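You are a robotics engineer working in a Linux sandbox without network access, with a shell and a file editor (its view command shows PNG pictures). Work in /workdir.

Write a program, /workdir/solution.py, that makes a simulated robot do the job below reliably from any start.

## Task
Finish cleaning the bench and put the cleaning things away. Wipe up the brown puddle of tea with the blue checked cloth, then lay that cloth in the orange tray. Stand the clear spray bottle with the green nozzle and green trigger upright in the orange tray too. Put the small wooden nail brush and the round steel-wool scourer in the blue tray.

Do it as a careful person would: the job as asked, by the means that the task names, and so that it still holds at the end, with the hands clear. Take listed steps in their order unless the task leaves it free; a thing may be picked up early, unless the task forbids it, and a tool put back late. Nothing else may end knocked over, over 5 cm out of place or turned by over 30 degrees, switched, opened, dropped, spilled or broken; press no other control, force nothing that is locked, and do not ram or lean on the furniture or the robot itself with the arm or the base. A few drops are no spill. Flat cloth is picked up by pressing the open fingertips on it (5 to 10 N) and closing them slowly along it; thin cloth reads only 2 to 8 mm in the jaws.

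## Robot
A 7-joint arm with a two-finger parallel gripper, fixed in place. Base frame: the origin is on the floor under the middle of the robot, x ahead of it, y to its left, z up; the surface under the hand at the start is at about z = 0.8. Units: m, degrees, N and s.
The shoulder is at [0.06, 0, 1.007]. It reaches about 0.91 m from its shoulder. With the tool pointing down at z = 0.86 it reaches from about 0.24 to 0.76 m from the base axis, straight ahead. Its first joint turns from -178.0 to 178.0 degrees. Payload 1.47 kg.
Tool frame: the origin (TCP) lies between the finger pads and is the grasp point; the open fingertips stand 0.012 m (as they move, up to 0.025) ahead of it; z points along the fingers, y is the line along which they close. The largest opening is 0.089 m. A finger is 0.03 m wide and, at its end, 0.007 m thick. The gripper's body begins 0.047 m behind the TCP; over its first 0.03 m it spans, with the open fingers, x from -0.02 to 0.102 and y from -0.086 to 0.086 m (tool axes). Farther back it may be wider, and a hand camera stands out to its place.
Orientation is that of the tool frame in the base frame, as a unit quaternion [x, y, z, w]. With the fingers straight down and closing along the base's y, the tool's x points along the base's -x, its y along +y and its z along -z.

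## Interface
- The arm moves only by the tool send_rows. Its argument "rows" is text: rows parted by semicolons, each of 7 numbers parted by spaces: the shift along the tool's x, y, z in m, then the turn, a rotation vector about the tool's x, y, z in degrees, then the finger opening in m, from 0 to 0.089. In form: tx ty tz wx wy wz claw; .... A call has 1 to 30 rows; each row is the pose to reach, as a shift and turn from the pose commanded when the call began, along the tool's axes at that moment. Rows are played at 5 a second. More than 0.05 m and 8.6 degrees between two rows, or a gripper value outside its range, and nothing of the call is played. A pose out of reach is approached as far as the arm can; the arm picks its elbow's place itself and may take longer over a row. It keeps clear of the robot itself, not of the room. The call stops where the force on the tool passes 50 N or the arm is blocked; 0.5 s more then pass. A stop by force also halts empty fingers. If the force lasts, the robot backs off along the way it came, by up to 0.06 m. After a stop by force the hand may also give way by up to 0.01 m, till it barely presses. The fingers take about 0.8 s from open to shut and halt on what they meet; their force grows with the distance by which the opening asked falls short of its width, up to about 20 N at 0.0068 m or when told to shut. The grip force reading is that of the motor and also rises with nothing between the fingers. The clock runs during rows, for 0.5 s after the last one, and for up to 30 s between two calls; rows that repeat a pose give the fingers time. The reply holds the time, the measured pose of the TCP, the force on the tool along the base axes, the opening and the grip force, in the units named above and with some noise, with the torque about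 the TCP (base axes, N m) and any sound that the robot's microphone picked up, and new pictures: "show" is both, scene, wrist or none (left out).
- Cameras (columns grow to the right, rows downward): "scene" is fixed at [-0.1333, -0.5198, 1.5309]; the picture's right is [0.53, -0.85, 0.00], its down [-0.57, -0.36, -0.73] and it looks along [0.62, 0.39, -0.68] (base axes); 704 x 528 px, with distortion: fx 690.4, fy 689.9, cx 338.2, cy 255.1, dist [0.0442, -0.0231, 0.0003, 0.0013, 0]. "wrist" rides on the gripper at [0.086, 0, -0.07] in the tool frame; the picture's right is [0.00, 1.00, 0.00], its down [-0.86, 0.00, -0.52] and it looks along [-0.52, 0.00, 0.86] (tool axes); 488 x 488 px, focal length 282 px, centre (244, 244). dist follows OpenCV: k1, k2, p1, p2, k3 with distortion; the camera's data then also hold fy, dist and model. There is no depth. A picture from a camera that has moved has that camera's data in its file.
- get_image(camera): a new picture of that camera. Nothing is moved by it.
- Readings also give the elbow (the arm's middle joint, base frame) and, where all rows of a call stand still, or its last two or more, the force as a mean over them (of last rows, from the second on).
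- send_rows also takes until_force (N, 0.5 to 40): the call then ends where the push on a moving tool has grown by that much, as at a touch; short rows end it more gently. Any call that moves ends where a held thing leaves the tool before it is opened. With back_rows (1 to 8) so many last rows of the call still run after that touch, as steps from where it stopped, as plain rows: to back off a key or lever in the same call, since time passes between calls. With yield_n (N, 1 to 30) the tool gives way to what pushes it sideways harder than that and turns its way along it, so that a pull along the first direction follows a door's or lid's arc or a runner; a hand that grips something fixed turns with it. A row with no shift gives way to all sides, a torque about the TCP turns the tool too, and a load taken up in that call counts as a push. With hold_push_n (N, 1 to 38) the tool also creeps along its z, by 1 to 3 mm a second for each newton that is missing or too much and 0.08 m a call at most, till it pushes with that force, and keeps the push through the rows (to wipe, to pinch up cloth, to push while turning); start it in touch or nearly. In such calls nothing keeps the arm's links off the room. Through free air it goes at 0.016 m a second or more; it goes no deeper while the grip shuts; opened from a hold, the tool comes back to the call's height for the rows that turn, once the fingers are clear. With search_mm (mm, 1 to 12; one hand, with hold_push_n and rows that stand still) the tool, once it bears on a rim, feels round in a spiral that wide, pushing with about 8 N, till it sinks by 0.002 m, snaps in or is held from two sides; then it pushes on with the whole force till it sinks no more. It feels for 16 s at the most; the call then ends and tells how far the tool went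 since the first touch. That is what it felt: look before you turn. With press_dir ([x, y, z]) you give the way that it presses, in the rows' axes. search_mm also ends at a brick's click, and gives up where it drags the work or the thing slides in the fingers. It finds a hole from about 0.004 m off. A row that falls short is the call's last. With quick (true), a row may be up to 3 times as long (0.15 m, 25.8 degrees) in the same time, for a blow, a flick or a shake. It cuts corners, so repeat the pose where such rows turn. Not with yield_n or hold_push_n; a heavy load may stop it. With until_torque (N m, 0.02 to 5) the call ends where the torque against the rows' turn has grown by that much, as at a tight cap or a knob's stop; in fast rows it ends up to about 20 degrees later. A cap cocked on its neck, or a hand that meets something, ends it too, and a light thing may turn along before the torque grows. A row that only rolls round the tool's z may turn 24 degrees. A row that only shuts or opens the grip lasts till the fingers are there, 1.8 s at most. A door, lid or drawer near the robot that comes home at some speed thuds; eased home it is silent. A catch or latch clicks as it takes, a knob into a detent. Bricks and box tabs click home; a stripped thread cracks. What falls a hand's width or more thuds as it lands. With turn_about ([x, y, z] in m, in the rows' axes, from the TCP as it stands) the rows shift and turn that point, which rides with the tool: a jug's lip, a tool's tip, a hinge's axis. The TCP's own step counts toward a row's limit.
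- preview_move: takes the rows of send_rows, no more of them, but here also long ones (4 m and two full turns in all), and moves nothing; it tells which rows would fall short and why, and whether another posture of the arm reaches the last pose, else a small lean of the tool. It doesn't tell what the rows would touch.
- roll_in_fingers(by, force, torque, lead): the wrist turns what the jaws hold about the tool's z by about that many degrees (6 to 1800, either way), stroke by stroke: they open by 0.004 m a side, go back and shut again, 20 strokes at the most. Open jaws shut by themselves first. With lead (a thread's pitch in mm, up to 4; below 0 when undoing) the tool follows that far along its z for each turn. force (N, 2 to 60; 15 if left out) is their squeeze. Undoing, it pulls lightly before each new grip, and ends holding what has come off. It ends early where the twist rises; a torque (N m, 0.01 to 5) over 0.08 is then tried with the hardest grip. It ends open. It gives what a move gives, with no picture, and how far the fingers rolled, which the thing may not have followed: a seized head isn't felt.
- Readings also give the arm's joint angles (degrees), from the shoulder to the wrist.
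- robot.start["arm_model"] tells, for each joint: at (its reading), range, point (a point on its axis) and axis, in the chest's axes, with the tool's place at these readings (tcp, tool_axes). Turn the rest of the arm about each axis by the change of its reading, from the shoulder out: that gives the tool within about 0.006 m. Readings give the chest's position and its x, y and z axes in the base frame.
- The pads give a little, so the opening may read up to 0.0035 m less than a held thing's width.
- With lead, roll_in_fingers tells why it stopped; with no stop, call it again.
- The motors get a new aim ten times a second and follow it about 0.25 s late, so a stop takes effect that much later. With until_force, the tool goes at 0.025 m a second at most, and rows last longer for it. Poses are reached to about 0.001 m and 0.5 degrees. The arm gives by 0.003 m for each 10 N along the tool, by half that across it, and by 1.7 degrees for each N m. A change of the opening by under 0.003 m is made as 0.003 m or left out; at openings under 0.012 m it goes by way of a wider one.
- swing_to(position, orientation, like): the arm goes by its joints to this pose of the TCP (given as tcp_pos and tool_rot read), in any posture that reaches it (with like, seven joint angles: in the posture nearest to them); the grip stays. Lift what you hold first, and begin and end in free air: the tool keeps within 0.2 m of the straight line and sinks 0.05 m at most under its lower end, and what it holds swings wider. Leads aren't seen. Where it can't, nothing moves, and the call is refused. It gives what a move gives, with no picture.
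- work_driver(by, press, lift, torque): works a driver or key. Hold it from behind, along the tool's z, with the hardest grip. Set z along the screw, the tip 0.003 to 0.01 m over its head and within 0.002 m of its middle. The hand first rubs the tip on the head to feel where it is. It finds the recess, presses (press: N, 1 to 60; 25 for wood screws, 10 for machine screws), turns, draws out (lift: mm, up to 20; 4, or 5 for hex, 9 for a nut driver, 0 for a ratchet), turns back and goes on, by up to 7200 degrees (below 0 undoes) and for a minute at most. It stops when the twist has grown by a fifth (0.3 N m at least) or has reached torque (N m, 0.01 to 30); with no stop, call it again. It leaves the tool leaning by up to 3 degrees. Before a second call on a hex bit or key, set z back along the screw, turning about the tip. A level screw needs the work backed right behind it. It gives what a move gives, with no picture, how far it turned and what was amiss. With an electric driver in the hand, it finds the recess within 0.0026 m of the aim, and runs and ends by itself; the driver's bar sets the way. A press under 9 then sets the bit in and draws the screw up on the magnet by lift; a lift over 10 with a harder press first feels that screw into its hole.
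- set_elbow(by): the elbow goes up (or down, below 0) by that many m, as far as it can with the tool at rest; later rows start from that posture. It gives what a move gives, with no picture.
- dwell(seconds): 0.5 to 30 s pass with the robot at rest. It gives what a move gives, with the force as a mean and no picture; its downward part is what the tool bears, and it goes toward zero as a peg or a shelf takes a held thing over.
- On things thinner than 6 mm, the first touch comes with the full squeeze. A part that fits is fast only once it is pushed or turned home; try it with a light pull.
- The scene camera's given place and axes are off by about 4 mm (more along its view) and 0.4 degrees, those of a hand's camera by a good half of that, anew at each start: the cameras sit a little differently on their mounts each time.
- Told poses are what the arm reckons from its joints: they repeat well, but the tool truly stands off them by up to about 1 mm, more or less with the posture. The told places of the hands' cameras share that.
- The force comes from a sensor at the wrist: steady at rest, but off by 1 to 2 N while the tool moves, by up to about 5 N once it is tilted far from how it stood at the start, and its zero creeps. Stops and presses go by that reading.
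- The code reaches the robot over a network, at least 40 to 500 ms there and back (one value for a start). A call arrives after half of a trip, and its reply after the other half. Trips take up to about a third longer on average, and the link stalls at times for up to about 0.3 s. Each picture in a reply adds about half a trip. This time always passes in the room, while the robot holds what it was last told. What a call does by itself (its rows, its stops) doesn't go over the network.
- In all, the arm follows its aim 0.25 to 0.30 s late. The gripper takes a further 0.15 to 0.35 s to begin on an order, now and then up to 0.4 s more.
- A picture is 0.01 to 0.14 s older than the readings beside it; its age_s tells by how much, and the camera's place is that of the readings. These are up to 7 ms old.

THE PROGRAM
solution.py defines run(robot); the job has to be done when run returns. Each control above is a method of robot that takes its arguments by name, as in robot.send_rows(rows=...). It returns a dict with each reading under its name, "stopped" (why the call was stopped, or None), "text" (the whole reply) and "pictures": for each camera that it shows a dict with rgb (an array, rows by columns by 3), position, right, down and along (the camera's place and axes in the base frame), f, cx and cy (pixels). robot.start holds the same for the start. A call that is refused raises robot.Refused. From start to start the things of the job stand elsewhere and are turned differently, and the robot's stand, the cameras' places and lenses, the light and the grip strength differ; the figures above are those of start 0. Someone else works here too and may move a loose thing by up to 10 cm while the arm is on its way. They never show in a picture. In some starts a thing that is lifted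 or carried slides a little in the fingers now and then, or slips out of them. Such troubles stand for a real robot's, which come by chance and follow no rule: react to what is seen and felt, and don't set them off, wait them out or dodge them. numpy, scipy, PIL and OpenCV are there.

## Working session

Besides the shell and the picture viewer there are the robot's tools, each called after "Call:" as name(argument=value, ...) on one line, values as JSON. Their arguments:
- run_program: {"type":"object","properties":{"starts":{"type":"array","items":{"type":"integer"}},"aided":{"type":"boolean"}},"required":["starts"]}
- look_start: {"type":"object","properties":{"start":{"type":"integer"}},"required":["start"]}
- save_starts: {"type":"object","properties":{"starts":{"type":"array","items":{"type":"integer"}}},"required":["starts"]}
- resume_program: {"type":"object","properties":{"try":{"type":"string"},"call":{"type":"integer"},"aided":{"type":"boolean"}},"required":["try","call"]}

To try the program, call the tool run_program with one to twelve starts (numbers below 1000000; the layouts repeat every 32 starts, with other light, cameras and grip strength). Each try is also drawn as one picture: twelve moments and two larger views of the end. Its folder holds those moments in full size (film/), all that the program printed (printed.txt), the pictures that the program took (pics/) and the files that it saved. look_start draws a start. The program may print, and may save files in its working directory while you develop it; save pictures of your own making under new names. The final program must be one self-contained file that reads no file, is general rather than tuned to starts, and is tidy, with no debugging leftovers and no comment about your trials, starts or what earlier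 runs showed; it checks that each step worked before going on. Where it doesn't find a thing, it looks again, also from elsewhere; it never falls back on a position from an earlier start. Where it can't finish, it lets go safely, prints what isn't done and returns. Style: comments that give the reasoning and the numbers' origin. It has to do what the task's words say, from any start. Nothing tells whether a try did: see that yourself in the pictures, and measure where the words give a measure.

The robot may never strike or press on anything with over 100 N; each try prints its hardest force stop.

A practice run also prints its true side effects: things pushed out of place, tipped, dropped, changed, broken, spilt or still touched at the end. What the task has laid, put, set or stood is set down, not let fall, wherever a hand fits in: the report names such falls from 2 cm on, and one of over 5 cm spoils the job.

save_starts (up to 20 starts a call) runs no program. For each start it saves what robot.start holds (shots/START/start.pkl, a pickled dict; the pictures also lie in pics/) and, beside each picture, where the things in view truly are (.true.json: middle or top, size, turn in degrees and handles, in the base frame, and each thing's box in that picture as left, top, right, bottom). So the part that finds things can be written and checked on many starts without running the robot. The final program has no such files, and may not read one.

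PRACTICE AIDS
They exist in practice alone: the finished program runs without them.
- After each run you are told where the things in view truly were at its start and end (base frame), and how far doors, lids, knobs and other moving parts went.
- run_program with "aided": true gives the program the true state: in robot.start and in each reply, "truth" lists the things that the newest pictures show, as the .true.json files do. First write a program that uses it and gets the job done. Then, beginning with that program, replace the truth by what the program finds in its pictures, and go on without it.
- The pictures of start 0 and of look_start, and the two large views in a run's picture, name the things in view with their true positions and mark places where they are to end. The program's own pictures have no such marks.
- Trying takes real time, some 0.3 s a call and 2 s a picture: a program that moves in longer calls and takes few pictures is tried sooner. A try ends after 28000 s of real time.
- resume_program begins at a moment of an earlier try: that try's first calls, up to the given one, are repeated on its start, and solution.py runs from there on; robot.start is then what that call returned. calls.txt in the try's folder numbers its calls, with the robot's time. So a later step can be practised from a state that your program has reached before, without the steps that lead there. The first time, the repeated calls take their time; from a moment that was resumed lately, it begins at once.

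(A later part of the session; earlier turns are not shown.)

```bash
cd /workdir; cat src/c_room.py src/d_move.py src/e_plan.py
```

```text
# -------------------------------------------------------------------------------------- the room

# Shapes are sets of balls (x, y, z, radius) in a thing's own axes, with z up from its foot.
BOTTLE_BALLS = np.array(
    [(*point, 0.01) for point in circle(0.03, 0.01, 8)]                                         # foot
    + [(0, 0, 0.04, 0.04), (0, 0, 0.062, 0.04), (0, 0, 0.085, 0.04), (0, 0, 0.108, 0.04)]       # body
    + [(0, 0, 0.135, 0.032), (0, 0, 0.165, 0.023), (0, 0, 0.19, 0.023), (0, 0, 0.21, 0.021)]    # neck
    + [(0, 0, 0.235, 0.017), (-0.008, 0, 0.257, 0.018), (0.012, 0, 0.257, 0.018), (0.032, 0, 0.257, 0.018),
       (-0.032, 0, 0.262, 0.01), (0.056, 0, 0.264, 0.011)]                                      # head
    + [(0.047, 0, 0.234, 0.012), (0.066, 0, 0.219, 0.01), (0.086, 0, 0.205, 0.009)])            # trigger
BRUSH_BALLS = np.array([(x, y, z, 0.009) for x in (-0.039, -0.02, 0.0, 0.02, 0.039)
                        for y in (-0.009, 0.009) for z in (0.009, 0.025)])
SCOURER_BALLS = np.array([(*point, 0.0175) for point in circle(0.0195, 0.0175, 8)])
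# The pinched cloth hangs as a bundle 0.11 long and 0.045 wide, 0.07 below the TCP.
BUNDLE_BALLS = np.array([(x, 0, z, 0.024) for x in (-0.036, -0.012, 0.012, 0.036) for z in (0.024, 0.045)])
BUNDLE_DROP = 0.07


def standing(balls, thing, foot):
    """A shape's balls in the base frame."""
    return np.column_stack([thing.place(balls[:, :3], foot), balls[:, 3]])


class Room:
    """What the arm must keep clear of: the trays, the things of known shape, and all other clutter."""

    CELL = 0.008      # of the clutter map
    FAR = 0.13        # distances beyond this make no difference

    def __init__(self):
        self.trays = {}
        self.balls = {}
        self.corner = self.field = None

    def distance(self, points):
        """How far points are from the nearest thing (the bench apart); below zero inside one."""
        flat = points.reshape(-1, 3).astype(np.float32)
        nearest = np.full(len(flat), self.FAR, np.float32)
        if self.field is not None:
            nearest = ndimage.map_coordinates(self.field, ((flat - self.corner) / self.CELL).T, order=1, cval=self.FAR)
        low = flat[:, 2] < TRAY_RIM + self.FAR
        for tray in self.trays.values():
            xy, z = tray.local(flat[low]), flat[low, 2]
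            slope = 0.009 * ramp(z, TRAY_FLOOR, TRAY_RIM)        # the walls lean out to a rim 0.01 wide
            sideways = np.maximum(box_distance(xy, TRAY_OUTER), -box_distance(xy, TRAY_INNER) + slope)
            nearest[low] = np.minimum(nearest[low], box_distance(np.column_stack([sideways, z - TRAY_RIM]) + 1, 1.0))
        for balls in self.balls.values():
            middle = balls[:, :3].mean(0)
            near = norm(flat - middle) < (norm(balls[:, :3] - middle) + balls[:, 3]).max() + self.FAR
            apart = spatial.distance.cdist(flat[near], balls[:, :3]) - balls[:, 3]
            nearest[near] = np.minimum(nearest[near], apart.min(1))
        return nearest.reshape(points.shape[:-1])

    def map_clutter(self, views, flat_things):
        """Carve out the space through which the views see the bench; the rest may be solid.

        The known things are left out of the vote, as they have better models.  What remains is
        taken as solid from its top down, because the hand only ever comes from above.
        """
        hulls = [tray.place(rectangle(TRAY_OUTER + 0.008, z, 2)) for tray in self.trays.values()
                 for z in (BENCH, TRAY_RIM)]
        hulls += [ball_points(balls, 0.007) for balls in self.balls.values()]
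        hulls += [np.concatenate([np.insert(patch, 2, BENCH, 1) + way for way in circle(0.015, 0.0, 8)])
                  for patch in flat_things]
        low_votes, high_votes = [], []
        for view in views:
            known = np.zeros(view.hidden.shape, np.uint8)
            for hull in hulls:
                view.cover(known, hull)
            # White bottles are grey where shaded: closing joins their labels, highlights and caps.
            vote = cv2.morphologyEx(np.nan_to_num(view.maps["other"]) * (1 - known), cv2.MORPH_CLOSE, disc(21))
            # A known thing may hide something low behind it.  Thin high parts need slack to be hit at all.
            low_votes.append(np.where(known | view.hidden, np.float32(np.nan), vote))
            high_votes.append(np.where(view.hidden, np.float32(np.nan), cv2.dilate(vote, disc(5))))
        cells = grid(SHOULDER, 1.0, self.CELL, BENCH)
        heights = np.arange(0.0, 0.42, self.CELL)
        top = np.full(cells.shape[:2], -1.0)
        possible = radius(cells) > 0.15               # nearer in is the robot's own column
        for z in heights[heights < 0.29][1:]:         # the tallest bottles measure 0.275 m
            votes = low_votes if z < 0.06 else high_votes
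            samples = np.array([view.sample(vote, cells + z * UP) for view, vote in zip(views, votes)])
            count = np.isfinite(samples).sum(0)
            solid = possible & (count >= 3) & (np.nansum(samples, 0) > 0.76 * count)
            top[ndimage.binary_opening(solid, np.ones((2, 2)))] = z
            if z < 0.06 <= z + self.CELL:             # nothing floats; a trigger overhangs by 0.05 m at most
                possible = ndimage.distance_transform_edt(top < 0) * self.CELL < 0.055
        self.top = top
        solid = heights <= top[..., None]
        field = ndimage.distance_transform_edt(~solid) - ndimage.distance_transform_edt(solid) + solid - 0.5
        self.corner, self.field = cells[0, 0], np.minimum(field * self.CELL, self.FAR).astype(np.float32)


# ---------------------------------------------------------------------------------------- moving
# A pose is (x, y, z, yaw, lean, roll) of the TCP.  With all three angles at zero the fingers point
# down and the camera's side of the hand faces +x; lean tips the fingers toward the camera's side.

def frames(poses):
    """The tool's axes, as the columns of a matrix, at each pose."""
    poses = np.asarray(poses, float)
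    turns = Rotation.from_euler("ZYX", poses[..., 3:].reshape(-1, 3) * [1, -1, 1], degrees=True)
    return turns.as_matrix().reshape(*poses.shape[:-1], 3, 3) * [1, -1, -1]


def shifted(poses, shift):
    """Poses moved without being turned."""
    return poses + np.concatenate([shift, np.zeros_like(shift)], -1)


def carried(points, poses):
    """Points given in the tool's axes, in the base frame at each pose."""
    return points[:, :3] @ np.swapaxes(frames(poses), -1, -2) + np.asarray(poses)[..., None, :3]


def lowest(balls, poses):
    """The height of the lowest point of balls that ride on the tool."""
    return (carried(balls, poses)[..., 2] - balls[:, 3]).min(-1)


def span(moves):
    """The length of moves, a turn counting as the arc that the camera on its stalk sweeps."""
    return norm(moves[..., :3]) + np.radians(norm(moves[..., 3:])) * 0.12


def finger_balls(gap):
    tip = fingertip(gap)
    return np.array([(x, side * (gap / 2 + y), tip - back, size) for side in (-1, 1)
                     for y, back, size, xs in ((0.0035, 0.005, 0.005, (-0.0105, -0.0035, 0.0035, 0.0105)),
                                               (0.007, 0.017, 0.008, (-0.008, 0.008)),
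                                               (0.007, 0.031, 0.008, (-0.008, 0.008))) for x in xs])


def hand_balls(gap):
    """The whole hand, measured from pictures; all but the fingers has 0.005 m added for safety."""
    knuckle = np.array([0, gap / 2 + 0.009, fingertip(gap) - 0.046, 0.012])
    corner = np.array([0, 0.04 + 0.38 * gap, -0.044 - 0.27 * gap, 0.011])
    root = np.array([0, 0.035, -0.09, 0.011])
    links = [ball * [1, side, 1, 1] for side in (-1, 1)
             for ball in (knuckle, (knuckle + corner) / 2, corner, (corner + root) / 2)]
    body = [(0, y, z, size) for z, size, ys in ((-0.072, 0.028, (-0.025, 0, 0.025)), (-0.1, 0.034, (-0.018, 0.018)),
                                                (-0.13, 0.038, (-0.014, 0.014))) for y in ys]
    flange = [(0, 0, z, 0.041) for z in (-0.165, -0.205, -0.245)] + [(0, -0.05, -0.165, 0.011)]
    camera = [(0.093, 0, -0.082, 0.02), (0.065, 0, -0.1, 0.014), (-0.042, 0, -0.09, 0.02), (-0.042, 0, -0.108, 0.02)]
    return np.vstack([finger_balls(gap), np.array(links + body + flange + camera) + [0, 0, 0, 0.005]])


@dataclass
class Load:
    """A thing in the jaws: its balls, its middle and its upward axis, all in the tool's axes."""
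    balls: np.ndarray
    middle: np.ndarray
    upward: np.ndarray

    @classmethod
    def grasped(cls, balls, thing, foot, pose):
        tool = frames(pose)
        inside = (thing.place(balls[:, :3], foot) - pose[:3]) @ tool
        middle = (thing.place([0, 0, balls[:, 2].mean()], foot) - pose[:3]) @ tool
        return cls(np.column_stack([inside, balls[:, 3]]), middle, tool[2])


class Arm:
    """The arm's kinematics, for many postures at once.  Joint angles are in radians here."""

    # Radii of the balls in `links`, from pictures of the arm, with 0.01 m added for the posture's doubt.
    RADII = np.array([0.042, 0.042, 0.043, 0.043, 0.045, 0.047, 0.05, 0.05, 0.055, 0.06, 0.06, 0.06]) + 0.01

    def __init__(self, start):
        model, chest = start["arm_model"], np.array(start["chest axes"])
        self.points = np.array(model["point"]) @ chest + start["chest position"]
        self.axes = np.array(model["axis"]) @ chest
        self.axes /= norm(self.axes)[:, None]
        self.tcp = np.array(model["tcp"]) @ chest + start["chest position"]
        self.tool = (np.array(model["tool_axes"]) @ chest).T
        self.angles, self.limits = np.radians(model["at"]), np.radians(model["range"])

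    def forward(self, joints):
        """A point on each joint's axis, each axis, the TCP and the tool's axes."""
        turn, shift = np.tile(np.eye(3), (len(joints), 1, 1)), np.zeros((len(joints), 3))
        points, axes = [], []
        for point, axis, angle in zip(self.points, self.axes, (joints - self.angles).T[..., None, None]):
            points.append(turn @ point + shift)
            axes.append(turn @ axis)
            cross = np.cross(np.eye(3), axis)
            turn = turn @ (np.eye(3) + np.sin(angle) * cross + (1 - np.cos(angle)) * (cross @ cross))
            shift = points[-1] - turn @ point
        return np.stack(points, 1), np.stack(axes, 1), turn @ self.tcp + shift, turn @ self.tool

    def follow(self, joints, paths):
        """The postures along paths, with the least joint motion, as the arm's own controller takes them."""
        joints = np.tile(joints, (len(paths), 1))
        postures = []
        for goal, goal_tool in zip(paths[..., :3].swapaxes(0, 1), frames(paths).swapaxes(0, 1)):
            for _ in range(2):
                points, axes, tcp, tool = self.forward(joints)
                jacobian = np.concatenate([np.cross(axes, tcp[:, None] - points), axes], 2)
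                error = np.concatenate([goal - tcp, np.cross(tool, goal_tool, axis=1).sum(2) / 2], 1)
                damped = jacobian.swapaxes(1, 2) @ jacobian + 1e-4 * np.eye(6)
                step = (jacobian @ np.linalg.solve(damped, error[..., None]))[..., 0]
                joints = joints + step / np.maximum(1.0, np.abs(step).max(1, keepdims=True) / 0.5)
            postures.append(joints)
        return np.stack(postures, 1)

    def links(self, joints, goals):
        """Ball centres along the arm, and each posture's strain: 0 when easy, 1 or more when barred."""
        points, axes, tcp, tool = self.forward(joints)
        shoulder, elbow, wrist = points[:, 1], points[:, 3], points[:, 5]
        across, along, aside = axes[:, 3], axes[:, 4], -axes[:, 5]        # the forearm's end lies to one side
        centres = [(wrist + tcp - 0.245 * tool[..., 2]) / 2, wrist, wrist + 0.05 * aside,
                   wrist - 0.05 * along + 0.045 * aside, wrist - 0.1 * along + 0.02 * aside,
                   wrist - 0.15 * along, wrist - 0.2 * along, wrist - 0.25 * along,
                   (wrist - 0.22 * along + elbow) / 2, elbow + 0.045 * across, elbow - 0.045 * across,
                   0.7 * elbow + 0.3 * shoulder - 0.04 * across]
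        spare = np.minimum(joints - self.limits[:, 0], self.limits[:, 1] - joints).min(1)
        strain = np.max([ramp(norm(tcp - goals[:, :3]), 0.001, 0.1) * 30,        # falls short
                         ramp(norm(wrist - shoulder), 0.62, 0.65) * 1.25,        # straight at 0.649 m
                         ramp(-np.degrees(joints[:, 5]), -25.0, 10.0) * 2,       # a straight wrist spins
                         ramp(-np.degrees(spare), -15.0, 9.0) * 2,               # a joint's end stop
                         ramp(-radius(goals), -0.25, -0.13) * 2], 0)             # the robot's own column
        return np.stack(centres, 1), strain


def optimise(cost, low, high, count, given=()):
    """Sample a box, then ever closer round the best samples.  Returns samples and costs, best first."""
    random = np.random.default_rng(0)
    low, high = np.array(low, float), np.array(high, float)
    samples = np.vstack([*given, random.uniform(low, high, (count, len(low)))])
    costs = cost(samples)
    for spread in (0.15, 0.08, 0.04, 0.02):
        parents = samples[random.choice(np.argsort(costs)[:max(8, count // 60)], count // 3)]
        children = np.clip(parents + random.normal(0, spread, parents.shape) * (high - low), low, high)
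        samples, costs = np.vstack([samples, children]), np.concatenate([costs, cost(children)])
    order = np.argsort(costs)
    return samples[order], costs[order]


def resample(corners, count):
    """Evenly spaced poses along a chain of straight moves, without the first."""
    along = np.concatenate([[0.0], np.cumsum(span(np.diff(corners, axis=0)) + 1e-9)])
    marks = np.linspace(0, along[-1], count + 1)[1:]
    return np.column_stack([np.interp(marks, along, column) for column in corners.T])


class Hand:
    """The real arm: sends poses as rows, and keeps the latest reading and what the jaws hold."""

    def __init__(self, robot):
        self.robot, self.reading = robot, robot.start
        self.opening, self.load = OPEN, None

    @property
    def tool(self):
        return Rotation.from_quat(self.reading["tool_rot"]).as_matrix()

    @property
    def pose(self):
        angles = Rotation.from_matrix(self.tool * [1, -1, -1]).as_euler("ZYX", degrees=True)
        return self.unwound(np.array([*self.reading["tcp_pos"], *(angles * [1, -1, 1])]))

    @property
    def joints(self):
        return np.radians(self.reading["joint angles"])

    @property
    def gap(self):
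        return self.reading["finger_gap"]

    @staticmethod
    def unwound(poses):
        """The yaw is counted from "camera outward", so that no turn runs into the last joint's stop."""
        poses = np.array(poses, float)
        poses[..., 3] = azimuth(poses) + wrap(poses[..., 3] - azimuth(poses))
        return poses

    def send(self, poses, openings=None, **options):
        """Play poses as one call.  Returns why it was stopped, if it was."""
        poses = np.array(poses, float)
        openings = [self.opening] * len(poses) if openings is None else openings
        shifts = (poses[:, :3] - self.reading["tcp_pos"]) @ self.tool
        turns = Rotation.from_matrix(self.tool.T @ frames(poses)).as_rotvec(degrees=True)
        rows = "; ".join(" ".join(f"{value:.5f}" for value in row) for row in np.column_stack([shifts, turns, openings]))
        self.reading, self.opening = self.robot.send_rows(rows=rows, **options), float(openings[-1])
        if "left the tool" in (self.reading["stopped"] or ""):
            self.load = None
        return self.reading["stopped"]

    def rows(self, corners, step):
        """Rows from here through some poses, at most `step` m and 6 degrees apart."""
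        rows = [self.pose]
        for corner in corners:
            move = np.array(corner, float) - rows[-1]
            move[3] = move[3] if abs(wrap(move[3])) > 30 else wrap(move[3])
            count = max(1, math.ceil(norm(move[:3]) / step), math.ceil(np.abs(move[3:]).sum() / 6))
            rows += list(rows[-1] + move * np.arange(1, count + 1)[:, None] / count)
        return rows[1:]

    def move(self, *corners, step=0.04, slack=0.01):
        """Go through free air.  The last row is repeated, so that the arm is at rest for a picture."""
        rows = self.rows(corners, step)
        rows.append(rows[-1])
        for first in range(0, len(rows), 28):
            if self.send(rows[first:first + 28]):
                raise Mishap(self.reading["stopped"])
        if norm(self.pose[:3] - rows[-1][:3]) > slack:
            raise Mishap("the arm fell short of its pose")

    def feel(self, goal, force, step=0.005):
        """Go slowly toward a pose.  Returns whether something was touched on the way."""
        rows = self.rows([goal], step)
        for first in range(0, len(rows), 30):
            stopped = self.send(rows[first:first + 30], until_force=force)
            if stopped and "force" not in stopped:
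                raise Mishap(stopped)
            if stopped:
                return True
        return False

    def grip(self, opening, rows, **options):
        """Work the jaws evenly over so many rows, and give them three more to arrive."""
        openings = [*np.linspace(min(self.gap, OPEN), opening, rows + 1)[1:], *[opening] * 3]
        return self.send([self.pose] * len(openings), openings, **options)

    def swing(self, pose):
        """Go by the joints, high above everything, into the posture with the elbow straight up."""
        like = [float(azimuth(pose)), -10.0, 0.0, 85.0, 0.0, 75.0, float(azimuth(pose) - pose[3])]
        try:
            self.reading = self.robot.swing_to(position=[float(v) for v in pose[:3]], like=like,
                                               orientation=Rotation.from_matrix(frames(pose)).as_quat().tolist())
        except self.robot.Refused:
            pass            # rows reach the same pose, in a less tidy posture
        self.move(pose, slack=math.inf)      # a picture carries its camera's place, so near enough will do

    def look(self):
        picture = self.robot.get_image(camera="wrist")["pictures"]["wrist"]
        return View(picture, self.pose[:3], self.tool, self.gap, self.load)


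HIGH = 1.2            # from this height of the TCP up, even a swing clears the tallest bottle (1.076)
CARRY_HEIGHT = 0.02   # least height of hand and load over the bench: room for a thing to slide in the jaws


@dataclass
class Approach:
    """A pose of the hand, the hover pose from which it is reached in a straight line, and its merit."""
    pose: np.ndarray
    hover: np.ndarray
    cost: float
    clearance: float


class Planner:
    """Tries poses and paths on the model of the arm, and picks those with the most room."""

    def __init__(self, arm, hand, room):
        self.arm, self.hand, self.room = arm, hand, room

    def assess(self, paths, balls, checked):
        """Clearance and strain at the last so many poses of paths that begin where the arm is."""
        joints = self.arm.follow(self.hand.joints, paths)[:, -checked:]
        paths = paths[:, -checked:]
        links, strain = self.arm.links(joints.reshape(-1, 7), paths.reshape(-1, 6))
        clearance = np.minimum((self.room.distance(links) - Arm.RADII).min(-1).reshape(-1, checked),
                               (self.room.distance(carried(balls, paths)) - balls[:, 3]).min(-1))
        return clearance, strain.reshape(-1, checked)

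    def approaches(self, poses_of, low, high, balls, rise, count=1200):
        """The best ways to a pose, best first.

        `poses_of` turns samples from the box (low, high) into poses and a cost of their own.  The way
        in is searched too, anywhere from straight down to along the fingers.
        """
        def hovers(poses, slant):
            way = frames(poses)[..., 2]
            way = way / -way[:, 2:] * slant[:, None] - UP * (1 - slant[:, None])
            return shifted(poses, -rise * way)

        def tried(samples):
            poses, own_cost = poses_of(samples[:, :-1])
            poses = self.hand.unwound(poses)
            hover = hovers(poses, samples[:, -1])
            paths = np.concatenate([np.linspace(self.hand.pose, hover, 7, axis=1)[:, 1:],
                                    np.linspace(hover, poses, 5, axis=1)[:, 1:]], 1)
            clearance, strain = self.assess(paths, balls, 5)
            clearance, strain = clearance.min(1), strain.max(1)
            cost = own_cost + 2 * tightness(clearance, 0.008) + 3 * strain ** 2 + 30 * np.maximum(strain - 1, 0)
            return poses, hover, cost, np.where(strain < 1, clearance, -1.0)

        samples, _ = optimise(lambda samples: tried(samples)[2], [*low, 0.0], [*high, 1.0], count)
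        return [Approach(*parts) for parts in zip(*tried(samples[:count // 2]))]

    def route(self, goal, balls):
        """A path to a pose, and its least clearance.

        A path may bulge to the side at two places and turn the hand early or late.  It goes from its
        first height to a cruising height, and from that to its last.
        """
        start, loaded = self.hand.pose, self.hand.load is not None
        low, high = BENCH + 0.03, max(HIGH, start[2], goal[2])
        stations = int(np.clip(span(goal - start) / 0.025, 10, 40))
        share = np.linspace(0, 1, 41)

        def paths_of(samples):
            bulges = 0.25 * (samples[:, :4] * np.abs(samples[:, :4])).reshape(-1, 2, 2)
            turn_from, turn_over, height, level_by, leave_at, leave_over = samples[:, 4:].T[..., None]
            cruise = low + (high - low) * height ** 2
            paths = np.tile(np.linspace(start, goal, len(share)), (len(samples), 1, 1))
            paths[..., :2] += np.maximum(1 - np.abs(3 * share[:, None] - [1, 2]), 0) @ bulges
            paths[..., 2] = (start[2] + (cruise - start[2]) * ramp(share, 0, level_by)
                             + (goal[2] - cruise) * ramp(share, leave_at, leave_at + (1 - leave_at) * leave_over))
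            turned = ramp(share, turn_from, turn_from + (1 - turn_from) * turn_over)
            paths[..., 3:] = start[3:] + (goal - start)[3:] * turned[..., None]
            paths[:, 1:-1, 2] += np.maximum(BENCH + CARRY_HEIGHT - lowest(balls, paths[:, 1:-1]), 0)
            return paths

        def tried(samples):
            fine = paths_of(samples)
            paths = np.array([resample(path, stations) for path in fine])
            clearance, strain = self.assess(paths, balls, stations)
            each = 1 + 8 * tightness(clearance, 0.012) + 4 * strain ** 2 + 100 * np.maximum(strain - 1, 0)
            each += 4 * ramp(radius(paths), 0.62, 0.77)        # the tall bottles stand at the back of the bench
            if loaded:                                         # carried low, a thing that slips has not far to fall
                each += 40 * (lowest(balls, paths) - BENCH)
            return each.mean(1) * span(np.diff(fine, axis=1)).sum(1), np.where(strain < 1, clearance, -1.0).min(1)

        straight = [0, 0, 0, 0, 0, 1, math.sqrt(max(goal[2] - low, 0) / (high - low)), 1, 0, 1]
        skimming = [[0, 0, 0, 0, 0, 0.8, 0, 0.1, leave_at, 0.3] for leave_at in (0.3, 0.5, 0.7)]
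        best = np.array([straight])
        if loaded or tried(best)[1][0] < 0.03:
            best = optimise(lambda samples: tried(samples)[0], [-1, -1, -1, -1, 0, 0.2, 0, 0.03, 0, 0.1],
                            [1, 1, 1, 1, 0.7, 1, 1, 1, 0.9, 1], 240, [straight, *skimming])[0][:1]
        return resample(paths_of(best)[0], stations), tried(best)[1][0]


def tightness(clearance, scale):
    """A cost that fades with the room to spare and grows evenly with any overlap."""
    return np.exp(-np.maximum(clearance, 0.0) / scale) + np.maximum(-clearance, 0.0) / scale * 2
```

```bash
cd /workdir; cat src/f_job.py
```

```text
# ---------------------------------------------------------------------------------- looking round

@dataclass
class Kind:
    """How one of the solid things is found and handled."""
    outlines: tuple       # as seen from afar: upright, and fallen over
    near: Outline         # upright, as seen from the hover pose
    balls: np.ndarray
    tray: str
    opening: float        # of the jaws as they come down round it: 0.015 to 0.033 more than its width
    widest: float         # the greatest reading of the jaws that hold it
    release: float        # the opening that frees it


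KINDS = {
    # taken by the flat sides of its head, which read 0.027
    "bottle": Kind((GREEN_BOTTLE,), GREEN_TOP, BOTTLE_BALLS, "orange", 0.06, 0.04, 0.06),
    "brush": Kind((BRUSH, BRUSH_SIDE, BRUSH_UPTURNED), BRUSH, BRUSH_BALLS, "blue", 0.058, 0.045, 0.052),
    # 0.074 across; the jaws squash it to 0.043
    "scourer": Kind((SCOURER,), SCOURER_NEAR, SCOURER_BALLS, "blue", OPEN, 0.072, 0.085),
}
TRAYS = {"orange": ORANGE_TRAY, "blue": BLUE_TRAY}


def overview(xy, aside=0.0):
    """A pose from which the camera looks straight down on a place, or from so many degrees to its side."""
    heading = float(azimuth(xy)) + aside
    return np.array([*polar(heading, np.clip(radius(xy) - 0.09, 0.28, 0.6), HIGH + 0.02), heading, 30.0, 0.0])


class Scout:
    """Takes the camera round the bench and keeps track of where things are."""

    def __init__(self, start, hand, room, planner):
        self.hand, self.room, self.planner = hand, room, planner
        self.things = {}          # where each thing was last seen
        self.spill = None         # the middle of the puddle as first seen
        self.surveys = 0
        camera = start["pictures"]["scene"]       # the fixed camera is aimed at the middle of the work
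        position, along = np.array(camera["position"]), np.array(camera["along"])
        self.ahead = float(azimuth(position + along * (BENCH - position[2]) / along[2]))

    def find(self, name, views, centre=SHOULDER, half=1.0):
        """The best fit for a thing within a square, or None."""
        if name == "cloth":
            return self.find_cloth(views, centre, half)
        outlines = [TRAYS[name]] if name in TRAYS else KINDS[name].outlines
        fits = [outline.find(views, centre, half) for outline in outlines]
        return max(filter(None, fits), key=lambda thing: thing.score, default=None)

    def find_cloth(self, views, centre, half):
        """The largest patch of blue checks that is not part of some blue plastic thing."""
        tray = self.things.get("blue")
        for patch in patches(views, "checks", BENCH + 0.01, centre, half, 0.003, 0.35, 0.02):
            if len(patch) * 0.003 ** 2 < 0.002:       # even bundled, the cloth covers 0.005 m2
                break
            plastic = fuse(views, "blue", np.insert(patch[::4], 2, BENCH + 0.01, 1)[None]).mean() > 0.55
            if not plastic and (tray is None or box_distance(tray.local(patch.mean(0)), TRAY_OUTER) > 0.025):
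                _, (length, width), yaw = cv2.minAreaRect(patch.astype(np.float32))
                return Thing(patch.mean(0), wrap(yaw + 90 * (width > length), 180.0), patch=patch)
        return None

    def find_tea(self, views, centre, half, smallest):
        """The patches of tea on the bare bench, the largest first."""
        return [patch for patch in patches(views, "tea", BENCH, centre, half, smallest / 4, 0.4, smallest)
                if all(box_distance(tray.local(patch.mean(0)), TRAY_OUTER) > 0 for tray in self.room.trays.values())
                and self.room.distance(np.append(patch.mean(0), BENCH + 0.01)) > 0.004]

    def tea_left(self, views):
        """What is left of the puddle, down to specks 5 mm across."""
        return self.find_tea(views, self.spill, 0.16, 0.005)

    def note(self, name, thing):
        """Keep a thing's place, and its shape among what the arm must avoid."""
        self.things[name] = thing
        if name in TRAYS:
            self.room.trays[name] = thing
        elif name in KINDS:
            self.room.balls[name] = standing(KINDS[name].balls, thing, BENCH)

    def note_blue_bottle(self, views):
        """The blue-topped bottle stays where it is, in the blue tray, and has to be worked round."""
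        tray = self.things["blue"]
        bottle = BLUE_BOTTLE.find(views, tray.xy, 0.12, lambda p: box_distance(tray.local(p), TRAY_INNER) < -0.025)
        if bottle is not None:
            self.room.balls["blue bottle"] = standing(BOTTLE_BALLS, bottle, TRAY_FLOOR)

    def in_tray(self, name, tray):
        thing, tray = self.things.get(name), self.things.get(tray) or self.locate(tray)
        if thing is None:
            return False
        if thing.patch is not None:
            return (box_distance(tray.local(thing.patch), TRAY_OUTER) < 0).mean() > 0.95
        return box_distance(tray.local(thing.xy), TRAY_INNER) < -0.01

    def rise(self):
        """Bring the empty hand up clear of everything, and open it."""
        pose = self.hand.pose
        if pose[2] < HIGH - 0.01:
            goal = np.array([*polar(azimuth(pose), np.clip(radius(pose), 0.34, 0.52), HIGH), azimuth(pose), 25.0, 0.0])
            self.hand.move(*self.planner.route(goal, hand_balls(self.hand.gap))[0], slack=0.05)
        self.hand.opening = OPEN

    def look_from(self, pose):
        self.rise()
        self.hand.swing(pose)
        return self.hand.look()

    def arc(self, directions, distance, z, lean):
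        return [self.look_from(np.array([*polar(a, distance, z), a, lean, 0.0])) for a in self.ahead + directions]

    def survey(self):
        """Look the bench over from a near and a far arc, find everything, and map the clutter.

        A view is 80 degrees wide, so each place shows in several.  Each further survey is wider and
        stands between the places of the last.
        """
        if self.surveys == 0 and self.hand.pose[2] < HIGH:      # nothing is mapped yet: straight up is the safe way
            self.hand.move(shifted(self.hand.pose, (HIGH + 0.02 - self.hand.pose[2]) * UP), slack=0.03)
        wider = 12.0 * (self.surveys % 3)
        self.surveys += 1
        views = self.arc(np.linspace(-50 - wider, 70 + wider, 5), 0.36, 1.3, 28)
        ends = [self.find(name, views) for name in ("orange", "bottle", "brush", "scourer")]
        if all(ends) and self.surveys == 1:
            directions = [azimuth(thing.xy) for thing in ends]
            self.ahead = (min(directions) + max(directions)) / 2
        views += self.arc(np.array([70 + wider]), 0.33, 1.3, 28)
        views += self.arc(np.linspace(50 + wider, -45 - wider, 7), 0.5, 1.4, 42)
        for name in (*TRAYS, *KINDS, "cloth"):
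            thing = self.find(name, views)
            if thing is not None:
                self.note(name, thing)
            elif name not in TRAYS:
                self.things.pop(name, None)
                self.room.balls.pop(name, None)
        if "blue" in self.things:
            self.note_blue_bottle(views)
        self.room.field = None
        tea = self.find_tea(views, SHOULDER, 0.9, 0.012)[:1]
        if tea and self.spill is None:
            self.spill = tea[0].mean(0)
        self.room.map_clutter(views, tea + ([self.things["cloth"].patch] if "cloth" in self.things else []))

    def look_near(self, name):
        """Look for a thing from above where it was last seen, then from either side of that."""
        last, views = self.things[name].xy, []
        for aside in (0, 14, -14):
            views.append(self.look_from(overview(last, aside)))
            thing = self.find(name, views[-1:], last, 0.25)
            if thing is not None and norm(thing.xy - last) > 0.04:      # it has moved: make sure from right above
                thing = self.find(name, [self.look_from(overview(thing.xy))], thing.xy, 0.1)
            if thing is not None:
                return thing
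        return self.find(name, views, last, 0.25)

    def locate(self, name):
        """Where a thing is now.  If it is not near its last place, the whole bench is searched again."""
        thing = self.look_near(name) if name in self.things else None
        if thing is None:
            self.survey()
            if name not in self.things:
                raise Lost(f"the {name} is nowhere to be seen")
            thing = self.look_near(name) or self.things[name]
        self.note(name, thing)
        return thing

    def look_into(self, name, aside):
        """Two views into a tray, from either side; they also fix the tray's place anew."""
        last = (self.things.get(name) or self.locate(name)).xy
        views = [self.look_from(overview(last, side * aside)) for side in (-1, 1)]
        self.note(name, self.find(name, views, last, 0.2) or self.locate(name))
        return views

    def free_floor(self):
        """Look into the orange tray.  Returns a function: how far points are from the cloths in it."""
        views = self.look_into("orange", 15)
        tray, step = self.things["orange"], 0.002
        cells = grid((0, 0), TRAY_INNER[0], step)
        fabric = cv2.GaussianBlur(fuse(views, "fabric", tray.place(cells, TRAY_FLOOR + 0.008)), (0, 0), 2) > 0.5
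        fabric = ndimage.binary_opening(fabric & (box_distance(cells[..., :2], TRAY_INNER) < 0), disc(7))
        fabric[0, 0] = True         # a corner outside the floor, for a tray with no cloth in it
        field = (ndimage.distance_transform_edt(~fabric) - ndimage.distance_transform_edt(fabric)) * step
        return lambda points: ndimage.map_coordinates(
            field, np.moveaxis((tray.local(points) - cells[0, 0, :2]) / step, -1, 0), order=1, mode="nearest")

    def tray_has_moved(self, name):
        """Whether the tray under the hand fits a new picture clearly better somewhere else."""
        view, tray = [self.hand.look()], self.things[name]
        here, best = TRAYS[name].confirm(view, tray), TRAYS[name].find(view, tray.xy, 0.13)
        return best is not None and norm(best.xy - tray.xy) > 0.02 and (here is None or best.score > here.score + 0.15)
```

```bash
cd /workdir; cat src/g_job.py
```

```text
# --------------------------------------------------------------------------------------- the job

ATTEMPTS = 8              # at each step; a thing may slip several times running
ROLLS = 4                 # tries at righting the brush, before it is put away as it lies
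SET_DOWN_RISE = 0.07      # a thing hovers this high over a tray's floor, so 0.02 over its rim
BOTTLE_GRIP = 0.245       # height of the TCP over the bottle's foot: the pads cover the head, clear of the trigger
CLOTH_OPENING = 0.055     # gathers a fold in the cloth's middle and leaves the rest to hang
CLOTH_HELD = (0.0012, 0.03)       # empty jaws read under 0.001, and the fold 0.006 to 0.008


def poses_at(xy, z, yaw, lean=0.0, roll=0.0):
    """Poses from their parts, each of which is either one for all or one per pose."""
    return np.column_stack(np.broadcast_arrays(*np.asarray(xy).T, z, yaw, lean, roll))


def nearest(balls, spots):
    """For each of many sets of balls, how far each spot is from them, as seen from above."""
    apart = spatial.distance.cdist(balls[..., :2].reshape(-1, 2), spots)
    return apart.reshape(*balls.shape[:2], len(spots)).min(1)


def best_of(approaches, what):
    if approaches[0].clearance < -0.006:       # the shapes' own margins allow that much
        raise Mishap(f"there is no room for the hand to {what}")
    return approaches[0]


class Job:
    def __init__(self, robot):
        self.hand, self.room = Hand(robot), Room()
        self.planner = Planner(Arm(robot.start), self.hand, self.room)
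        self.scout = Scout(robot.start, self.hand, self.room, self.planner)
        self.things = self.scout.things
        self.wiped = False        # whether the bench has been seen dry
        self.taken = None         # the name of the thing that is on its way, and the approach that took it
        self.dropped = set()      # things that left the jaws without being set down
        self.rolls = 0            # how often the brush has been rolled over

    # ---- choosing grasps and places

    def balls(self, *openings):
        """The hand at one or more openings, with whatever it holds."""
        load = [] if self.hand.load is None else [self.hand.load.balls]
        return np.vstack([hand_balls(max(openings)), finger_balls(min(openings)), *load])

    def plan_pinch(self, cloth):
        """The jaws close across the cloth's narrow way, as near its middle as there is room."""
        def poses_of(samples):
            shift, turn = samples[:, :2] * np.abs(samples[:, :2]) * 0.04, samples[:, 3]
            yaw = cloth.yaw + 90 + 180 * np.round(samples[:, 2]) + turn
            return poses_at(cloth.xy + shift, BENCH + 0.026, yaw), (norm(shift) / 0.015) ** 2 + (turn / 40) ** 2

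        balls = self.balls(CLOTH_OPENING, 0.0)
        return best_of(self.planner.approaches(poses_of, [-1, -1, 0, -60], [1, 1, 1, 60], balls, 0.1, 400),
                       "pinch the cloth")

    def plan_bottle_grasp(self, bottle):
        def poses_of(samples):
            yaw = bottle.yaw + 180 * np.round(samples[:, 0])
            return poses_at(bottle.xy, BENCH + BOTTLE_GRIP, yaw), np.abs(wrap(yaw - azimuth(bottle.xy))) / 180

        return best_of(self.planner.approaches(poses_of, [0], [1], self.balls(KINDS["bottle"].opening), 0.08, 30),
                       "take the bottle")

    def plan_low_grasp(self, name, thing, lean):
        """A grasp from above on the brush or the scourer, leaning about as its place in the tray needs."""
        def poses_of(samples):
            along, turn, tilt, roll = samples.T
            yaw = thing.yaw + 180 * np.round(turn / 180) if name == "brush" else azimuth(thing.xy) + turn
            poses = poses_at(thing.xy + np.outer(along, spin(thing.yaw)[:2, 0]), 0.0, yaw, tilt, roll)
            poses[:, 2] = BENCH + 0.005 - lowest(finger_balls(0.04), poses)
            way = frames(poses)[..., 2]       # the middle of the pads goes to the thing's upper half
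            poses[:, :2] -= way[:, :2] * ((BENCH + 0.021 - poses[:, 2]) / way[:, 2])[:, None]
            return poses, ((along / 0.025) ** 2 + ((tilt - lean) / 25) ** 2 + (roll / 9) ** 2
                           + (wrap(yaw - azimuth(thing.xy)) / 150) ** 2)

        reach = 0.022 if name == "brush" else 0.0
        return best_of(self.planner.approaches(poses_of, [-reach, -180, -30, -22], [reach, 180, 38, 22],
                                               self.balls(KINDS[name].opening, 0.04), 0.08), f"take the {name}")

    def plan_roll(self, brush):
        """A place for the shut fingertips just behind the upper edge of a fallen brush's back."""
        stroke = finger_balls(0.0) + [0, 0, 0, 0.004]

        def poses_of(samples):
            along, turn, tilt = samples.T
            yaw = brush.yaw + 180 * np.round(turn)
            poses = poses_at(brush.xy, 0.0, yaw, tilt)
            poses[:, :2] += (np.outer(along, spin(brush.yaw)[:2, 0]) - 0.032 * spin(brush.yaw)[:2, 1]
                             - fingertip(0.0) * frames(poses)[:, :2, 2])
            poses[:, 2] = BENCH + 0.024 - lowest(finger_balls(0.0), poses)
            return poses, (along / 0.01) ** 2 + (tilt / 20) ** 2 + (wrap(yaw - azimuth(brush.xy)) / 150) ** 2

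        return best_of(self.planner.approaches(poses_of, [-0.015, 0, -30], [0.015, 1, 38],
                                               np.vstack([hand_balls(0.0), stroke]), 0.06, 400), "roll the brush")

    def plan_places(self, name, tray, load, release, spot_cost=None, free_lean=False):
        """Ways to set a load down in a tray, best first.

        `spot_cost` rates where its balls come to lie.  With `free_lean` the load is not yet in the
        jaws, and can still be taken at whatever lean suits its place.
        """
        tray = self.things[tray]
        hand, fingers = hand_balls(release), finger_balls(0.04 if free_lean else self.hand.gap)

        def poses_of(samples):
            turn, lean, roll = samples[:, 2:].T
            poses = poses_at((0.0, 0.0), 0.0, azimuth(tray.xy) + turn, lean, roll)
            level = poses * [1, 1, 1, 1, 0, 0] if free_lean else poses
            poses[:, 2] = TRAY_FLOOR - np.minimum(lowest(load.balls, level), lowest(fingers, poses) - 0.002)
            spots = tray.place(np.pad(samples[:, :2], ((0, 0), (0, 1))))
            poses[:, :2] = (spots - frames(level) @ load.middle)[:, :2]
            tilt = np.degrees(np.arccos(np.clip((frames(level) @ load.upward)[:, 2], -1, 1)))
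            cost = (tilt / (14 if name == "brush" else 22)) ** 2 + (turn / 200) ** 2
            if free_lean:
                cost += (lean / 35) ** 2 + (roll / 16) ** 2
            # Clear things such as the jug do not show in the map, so the hand's low parts stay over the tray.
            parts = carried(hand, poses)
            beyond = (box_distance(tray.local(parts), TRAY_OUTER) + hand[:, 3]) * (parts[..., 2] < BENCH + 0.17)
            cost += (2.5 * ramp(beyond.max(1), 0.0, 0.1)) ** 2
            return poses, cost + (spot_cost(carried(load.balls, poses), spots) if spot_cost else 0.0)

        play = 1.0 if name in ("brush", "scourer") else 0.0      # the bottle must stay upright, the cloth hangs
        inner = TRAY_INNER - 0.02
        return self.planner.approaches(poses_of, [*-inner, -160, -15 * play, -25 * play],
                                       [*inner, 160, 38 * play, 25 * play],
                                       np.vstack([hand, fingers, load.balls]), SET_DOWN_RISE, 1500)

    # ---- moving, taking and setting down

    def travel(self, approach):
        """Go to an approach's hover pose."""
        balls = self.balls(self.hand.gap, self.hand.gap if self.hand.load else self.hand.opening)
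        path, clearance = self.planner.route(approach.hover, balls)
        here = self.planner.assess(self.hand.pose[None, None], balls, 1)[0].item()
        if clearance < min(here, approach.clearance, 0.0) - 0.004:
            raise Mishap("there is no clear way for the arm")
        self.hand.move(*path)

    def hover_over(self, name, thing, plan, opening):
        """Plan the way to a thing and go to its hover pose.  Returns the plan and a picture from there."""
        self.room.balls.pop(name, None)       # the thing itself is meant to be touched
        try:
            approach = plan(thing)
        finally:
            self.scout.note(name, thing)
        self.hand.opening = opening
        self.travel(approach)
        return approach, [self.hand.look()]

    def home_in(self, name, plan, opening):
        """Hover over a thing, correct the aim by a last look, and follow the thing if it has been moved."""
        fallen = self.things[name].fallen
        for _ in range(3):
            thing = self.scout.locate(name)
            if thing.fallen != fallen:
                break
            approach, view = self.hover_over(name, thing, plan, opening)
            if name == "cloth":               # large and soft, so it needs no fine aim
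                seen = self.scout.find(name, view, thing.xy, 0.15)
                if seen is not None and norm(seen.xy - thing.xy) < 0.02:
                    return approach
                continue
            seen = self.scout.find(name, view, thing.xy, 0.02) if fallen else KINDS[name].near.confirm(view, thing)
            if seen is None or seen.fallen != fallen or norm(seen.xy - thing.xy) > (0.02 if fallen else 0.01):
                continue
            if fallen:                        # only from this near is it plain which side the bristles are on
                return self.hover_over(name, seen, plan, opening)[0]
            shift = np.append(seen.xy - thing.xy, 0.0)
            self.scout.note(name, Thing(seen.xy, thing.yaw))
            self.hand.move(shifted(approach.hover, shift))
            return replace(approach, pose=shifted(approach.pose, shift), hover=shifted(approach.hover, shift))
        raise Mishap(f"the {name} does not stay put")

    def check_hold(self, name, least, most):
        if not least < self.hand.gap < most:
            raise Mishap(f"the jaws do not hold the {name}")

    def take(self, name, plan):
        kind = KINDS[name]
        approach = self.home_in(name, plan, kind.opening)
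        if self.hand.feel(approach.pose, 3.0) and self.hand.pose[2] - approach.pose[2] > 0.006:
            self.hand.move(approach.hover)
            raise Mishap(f"the fingers met something on their way round the {name}")
        self.hand.grip(0.0, 8)
        self.check_hold(name, 0.015, kind.widest)
        self.hand.load = Load.grasped(kind.balls, self.things[name], BENCH, self.hand.pose)
        self.taken = name, approach
        del self.room.balls[name]
        way = approach.hover - approach.pose
        self.hand.move(approach.pose + way * CARRY_HEIGHT / way[2], step=0.01)
        self.check_hold(name, 0.015, kind.widest)

    def lower(self, approach):
        """Lower the load until something bears it.  Returns how far above its planned place that was."""
        up = (approach.hover - approach.pose) / (approach.hover - approach.pose)[2]
        if not self.hand.feel(approach.pose + 0.025 * up, 2.0):
            self.hand.feel(approach.pose - 0.015 * up, 2.0, 0.003)
        return self.hand.pose[2] - approach.pose[2]

    def set_down(self, name, approaches):
        """Set the load on a tray's floor, let go, and back off the way the hand came.

        An early touch is a wall or a neighbour, and another place is tried.  If that is just as
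        early, it is the floor: the thing has slid down in the jaws.
        """
        kind, approach, early = KINDS[name], best_of(approaches, f"put the {name} down"), []
        while True:
            self.travel(approach)
            if self.scout.tray_has_moved(kind.tray):
                raise Mishap(f"the {kind.tray} tray has been moved")
            height = self.lower(approach)
            if height < 0.008 or any(height < min(before + 0.003, 0.03) for before in early):
                break
            early.append(height)
            self.hand.move(approach.hover, step=0.015)
            approaches = [other for other in approaches if norm(other.pose[:2] - approach.pose[:2]) > 0.012]
            if len(early) == 3 or not approaches:
                raise Mishap(f"the {name} met something above the tray's floor")
            approach = best_of(approaches, f"put the {name} down")
        self.release(name, kind.release, approach.hover)

    def release(self, name, opening, away):
        pose, load = self.hand.pose, self.hand.load
        self.things[name] = Thing(carried(load.middle[None], pose)[0, :2])
        if name in KINDS:
            self.room.balls[name] = np.column_stack([carried(load.balls, pose), load.balls[:, 3]])
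        self.hand.grip(opening, 6)
        self.hand.load = self.taken = None
        self.hand.move(away, step=0.012)

    # ---- the cloth

    def pinch_cloth(self):
        approach = self.home_in("cloth", self.plan_pinch, CLOTH_OPENING)
        if not self.hand.feel(shifted(approach.pose, -0.012 * UP), 5.0):
            raise Mishap("the fingers found nothing to press on")
        self.hand.send([self.hand.pose] * 5, hold_push_n=7)         # the task gives 5 to 10 N
        self.hand.grip(0.0, 18, hold_push_n=7)
        pose = self.hand.pose
        self.hand.load = Load.grasped(BUNDLE_BALLS, Thing(pose[:2], pose[3]), pose[2] - BUNDLE_DROP, pose)
        self.taken = "cloth", approach
        self.hand.move(approach.hover, step=0.012)
        self.check_hold("cloth", *CLOTH_HELD)

    def wipe(self, patch):
        """Press the cloth on a patch of tea and rub in a spiral, out to its edge and back."""
        middle = (patch.min(0) + patch.max(0)) / 2
        size = float(np.clip(norm(patch - middle).max() - 0.015, 0.012, 0.035))      # the bundle spreads by 0.03

        def poses_of(samples):
            yaw = azimuth(middle) + samples[:, 0]
            return poses_at(middle, BENCH + BUNDLE_DROP, yaw), (wrap(yaw - self.hand.pose[3]) / 200) ** 2

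        approach = self.planner.approaches(poses_of, [-160], [160], self.balls(0.0) + [0, 0, 0, size], 0.03, 90)[0]
        self.travel(approach)
        if not self.hand.feel(shifted(approach.pose, -0.06 * UP), 4.0):
            raise Mishap("the cloth did not meet the bench")
        for share in np.split(np.linspace(0, 1, 57)[1:], 2):        # three turns, in two calls
            reach = size * np.minimum(1.0, 3 * np.minimum(share, 1 - share))
            poses = np.tile(self.hand.pose, (len(share), 1))
            poses[:, :2] = middle + reach[:, None] * spin(3 * 360 * share)[:, :2, 0]
            if self.hand.send(poses, hold_push_n=6):
                raise Mishap(self.hand.reading["stopped"])
        self.hand.move(approach.hover, step=0.015)
        self.check_hold("cloth", *CLOTH_HELD)

    def look_past_cloth(self):
        """The tea that is left, as seen with the cloth in the jaws from just in front of the puddle."""
        def poses_of(samples):
            yaw = azimuth(self.scout.spill) + samples[:, 0]
            return (poses_at(self.scout.spill - 0.13 * spin(yaw)[:, :2, 0], BENCH + 0.13, yaw, 22.0),
                    (wrap(yaw - self.hand.pose[3]) / 120) ** 2)

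        self.travel(self.planner.approaches(poses_of, [-160], [160], self.balls(0.0), 0.001, 90)[0])
        return self.scout.tea_left([self.hand.look()])

    def lay_cloth(self, clear_of_cloths):
        """Lay the cloth beside the one that is in the orange tray, leaving room for the bottle."""
        tray = self.things["orange"]
        spots = tray.place(grid((0, 0), 0.075, 0.005).reshape(-1, 3))
        room = np.minimum(clear_of_cloths(spots), -box_distance(tray.local(spots), TRAY_INNER))
        spots, room = spots[room > 0.03, :2], room[room > 0.03]

        def spot_cost(balls, _):
            left = np.minimum(nearest(balls[:, ::2], spots) - 0.03, room).max(1, initial=0.0)
            return (4 * tightness(left - BOTTLE_RADIUS, 0.01)
                    + 0.5 * tightness(clear_of_cloths(balls).min(1) - 0.02, 0.015))

        approach = best_of(self.plan_places("cloth", "orange", self.hand.load, 0.03, spot_cost), "lay the cloth")
        self.travel(approach)
        if self.scout.tray_has_moved("orange"):
            raise Mishap("the orange tray has been moved")
        self.hand.feel(shifted(approach.pose, -0.05 * UP), 2.0)      # until the fingers press it on the floor
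        self.release("cloth", 0.03, approach.hover)

    # ---- the steps: each returns True once a fresh look shows it done, and else does the next thing needed

    def is_put_away(self, name, tray):
        """What has fallen into its tray by itself is taken up once more, to be set down properly."""
        thing, dropped = self.scout.locate(name), name in self.dropped
        self.dropped.discard(name)
        return self.scout.in_tray(name, tray) and not dropped and not (thing.fallen and self.rolls < ROLLS)

    def clean_up(self):
        scout = self.scout
        if scout.spill is None:
            scout.survey()
            if scout.spill is None:
                raise Lost("the puddle is nowhere to be seen")
        tea = [] if self.wiped else scout.tea_left([scout.look_from(overview(scout.spill, a)) for a in (10, -10)])
        if self.is_put_away("cloth", "orange") and not tea:
            self.wiped = True
            return True
        clear_of_cloths = scout.free_floor()
        self.pinch_cloth()
        tea = tea or self.look_past_cloth()       # the cloth may have been lying on some
        for _ in range(4):
            if tea:
                self.wipe(tea[0])
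                tea = self.look_past_cloth()
        self.lay_cloth(clear_of_cloths)
        return False

    def stand_bottle(self):
        if self.is_put_away("bottle", "orange"):
            return True
        clear_of_cloths = self.scout.free_floor()
        self.take("bottle", self.plan_bottle_grasp)
        lane = Thing(SHOULDER, azimuth(self.things.get("blue", self.things["orange"]).xy))

        def spot_cost(balls, spots):
            sideways = np.abs(lane.local(balls)[..., 1]).min(1)      # the arm has yet to pass on its way to the blue tray
            return 3 * tightness(clear_of_cloths(spots) - BOTTLE_RADIUS, 0.008) + 0.5 * tightness(sideways - 0.1, 0.05)

        self.set_down("bottle", self.plan_places("bottle", "orange", self.hand.load, KINDS["bottle"].release, spot_cost))
        return False

    def roll_brush(self):
        """Tip a fallen brush back onto its bristles with the shut fingertips.

        They follow the arc of the point that they push, as it turns about the bristles' lower edge
        to just past the balance at 58 degrees.
        """
        self.rolls += 1
        approach = self.home_in("brush", self.plan_roll, 0.0)
        across = spin(self.things["brush"].yaw)[:, 1]
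        for ahead, up in ((0.0, 0.0), (0.008, 0.0), (0.02, 0.011), (0.036, 0.017), (0.054, 0.019)):
            if self.hand.feel(shifted(approach.pose, ahead * across + up * UP), 4.0):
                break
        self.hand.move(shifted(self.hand.pose, 0.03 * UP), step=0.015)

    def put_away(self, name):
        if self.is_put_away(name, "blue"):
            return True
        if self.things[name].fallen and self.rolls < ROLLS:
            self.roll_brush()
            return False
        self.scout.note_blue_bottle(self.scout.look_into("blue", 8))

        def rehearse(name, spot_cost=None):
            load = Load.grasped(KINDS[name].balls, Thing(np.zeros(2)), BENCH, np.array([0, 0, BENCH + 0.03, 0, 0, 0]))
            return self.plan_places(name, "blue", load, KINDS[name].release, spot_cost, free_lean=True)

        spot_cost = None
        self.room.balls.pop(name)
        if name == "brush" and not self.scout.in_tray("scourer", "blue"):
            later = rehearse("scourer")
            spots, costs = np.array([way.pose[:2] for way in later]), np.array([way.cost for way in later])

            def spot_cost(balls, _):
                """The cost of the best place left for the scourer and the open fingers round it."""
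                return (costs + 2 * tightness(nearest(balls[:, ::4], spots) - 0.065, 0.01)).min(1)

        lean = rehearse(name, spot_cost)[0].pose[4]
        self.take(name, lambda thing: self.plan_low_grasp(name, thing, lean))
        self.set_down(name, self.plan_places(name, "blue", self.hand.load, KINDS[name].release, spot_cost))
        return False

    # ---- putting it together

    def let_go(self):
        """Put what the jaws still hold back where it came from, or else right here, and free the hand."""
        hand = self.hand
        if self.taken is not None:
            name, origin = self.taken
            if hand.load is not None and hand.gap > CLOTH_HELD[0]:
                with contextlib.suppress(Mishap):
                    self.travel(origin)
                with contextlib.suppress(Mishap):
                    hand.feel(np.array([*hand.pose[:2], BENCH, *hand.pose[3:]]), 2.0)
            if hand.load is None:
                self.dropped.add(name)
            self.scout.note(name, Thing(hand.pose[:2], hand.pose[3]))
        hand.load = self.taken = None
        if hand.pose[2] < HIGH - 0.01:
            hand.grip(min(OPEN, hand.gap + 0.035), 5)
            with contextlib.suppress(Mishap):
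                hand.move(shifted(hand.pose, -0.06 * hand.tool[:, 2]), step=0.015)

    def attempt(self, what, step):
        """Work at a step until it is seen to be done.  Returns whether it was."""
        searches = 0
        for _ in range(ATTEMPTS):
            try:
                if step():
                    return True
            except Mishap as mishap:
                print(f"While trying to {what}: {mishap}")
                self.let_go()
                searches += isinstance(mishap, Lost)
                if searches == 2:
                    break
        return False

    def do(self):
        steps = {"wipe up the tea and lay the cloth in the orange tray": self.clean_up,
                 "stand the bottle in the orange tray": self.stand_bottle,
                 "put the nail brush in the blue tray": lambda: self.put_away("brush"),
                 "put the scourer in the blue tray": lambda: self.put_away("scourer")}
        for _ in range(2):        # the second round makes sure that no step has undone an earlier one
            undone = [what for what, step in steps.items() if not self.attempt(what, step)]
        with contextlib.suppress(Mishap):
            self.scout.rise()
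        print("Not done: " + "; ".join(undone) if undone else "All done.")


def run(robot):
    Job(robot).do()
```

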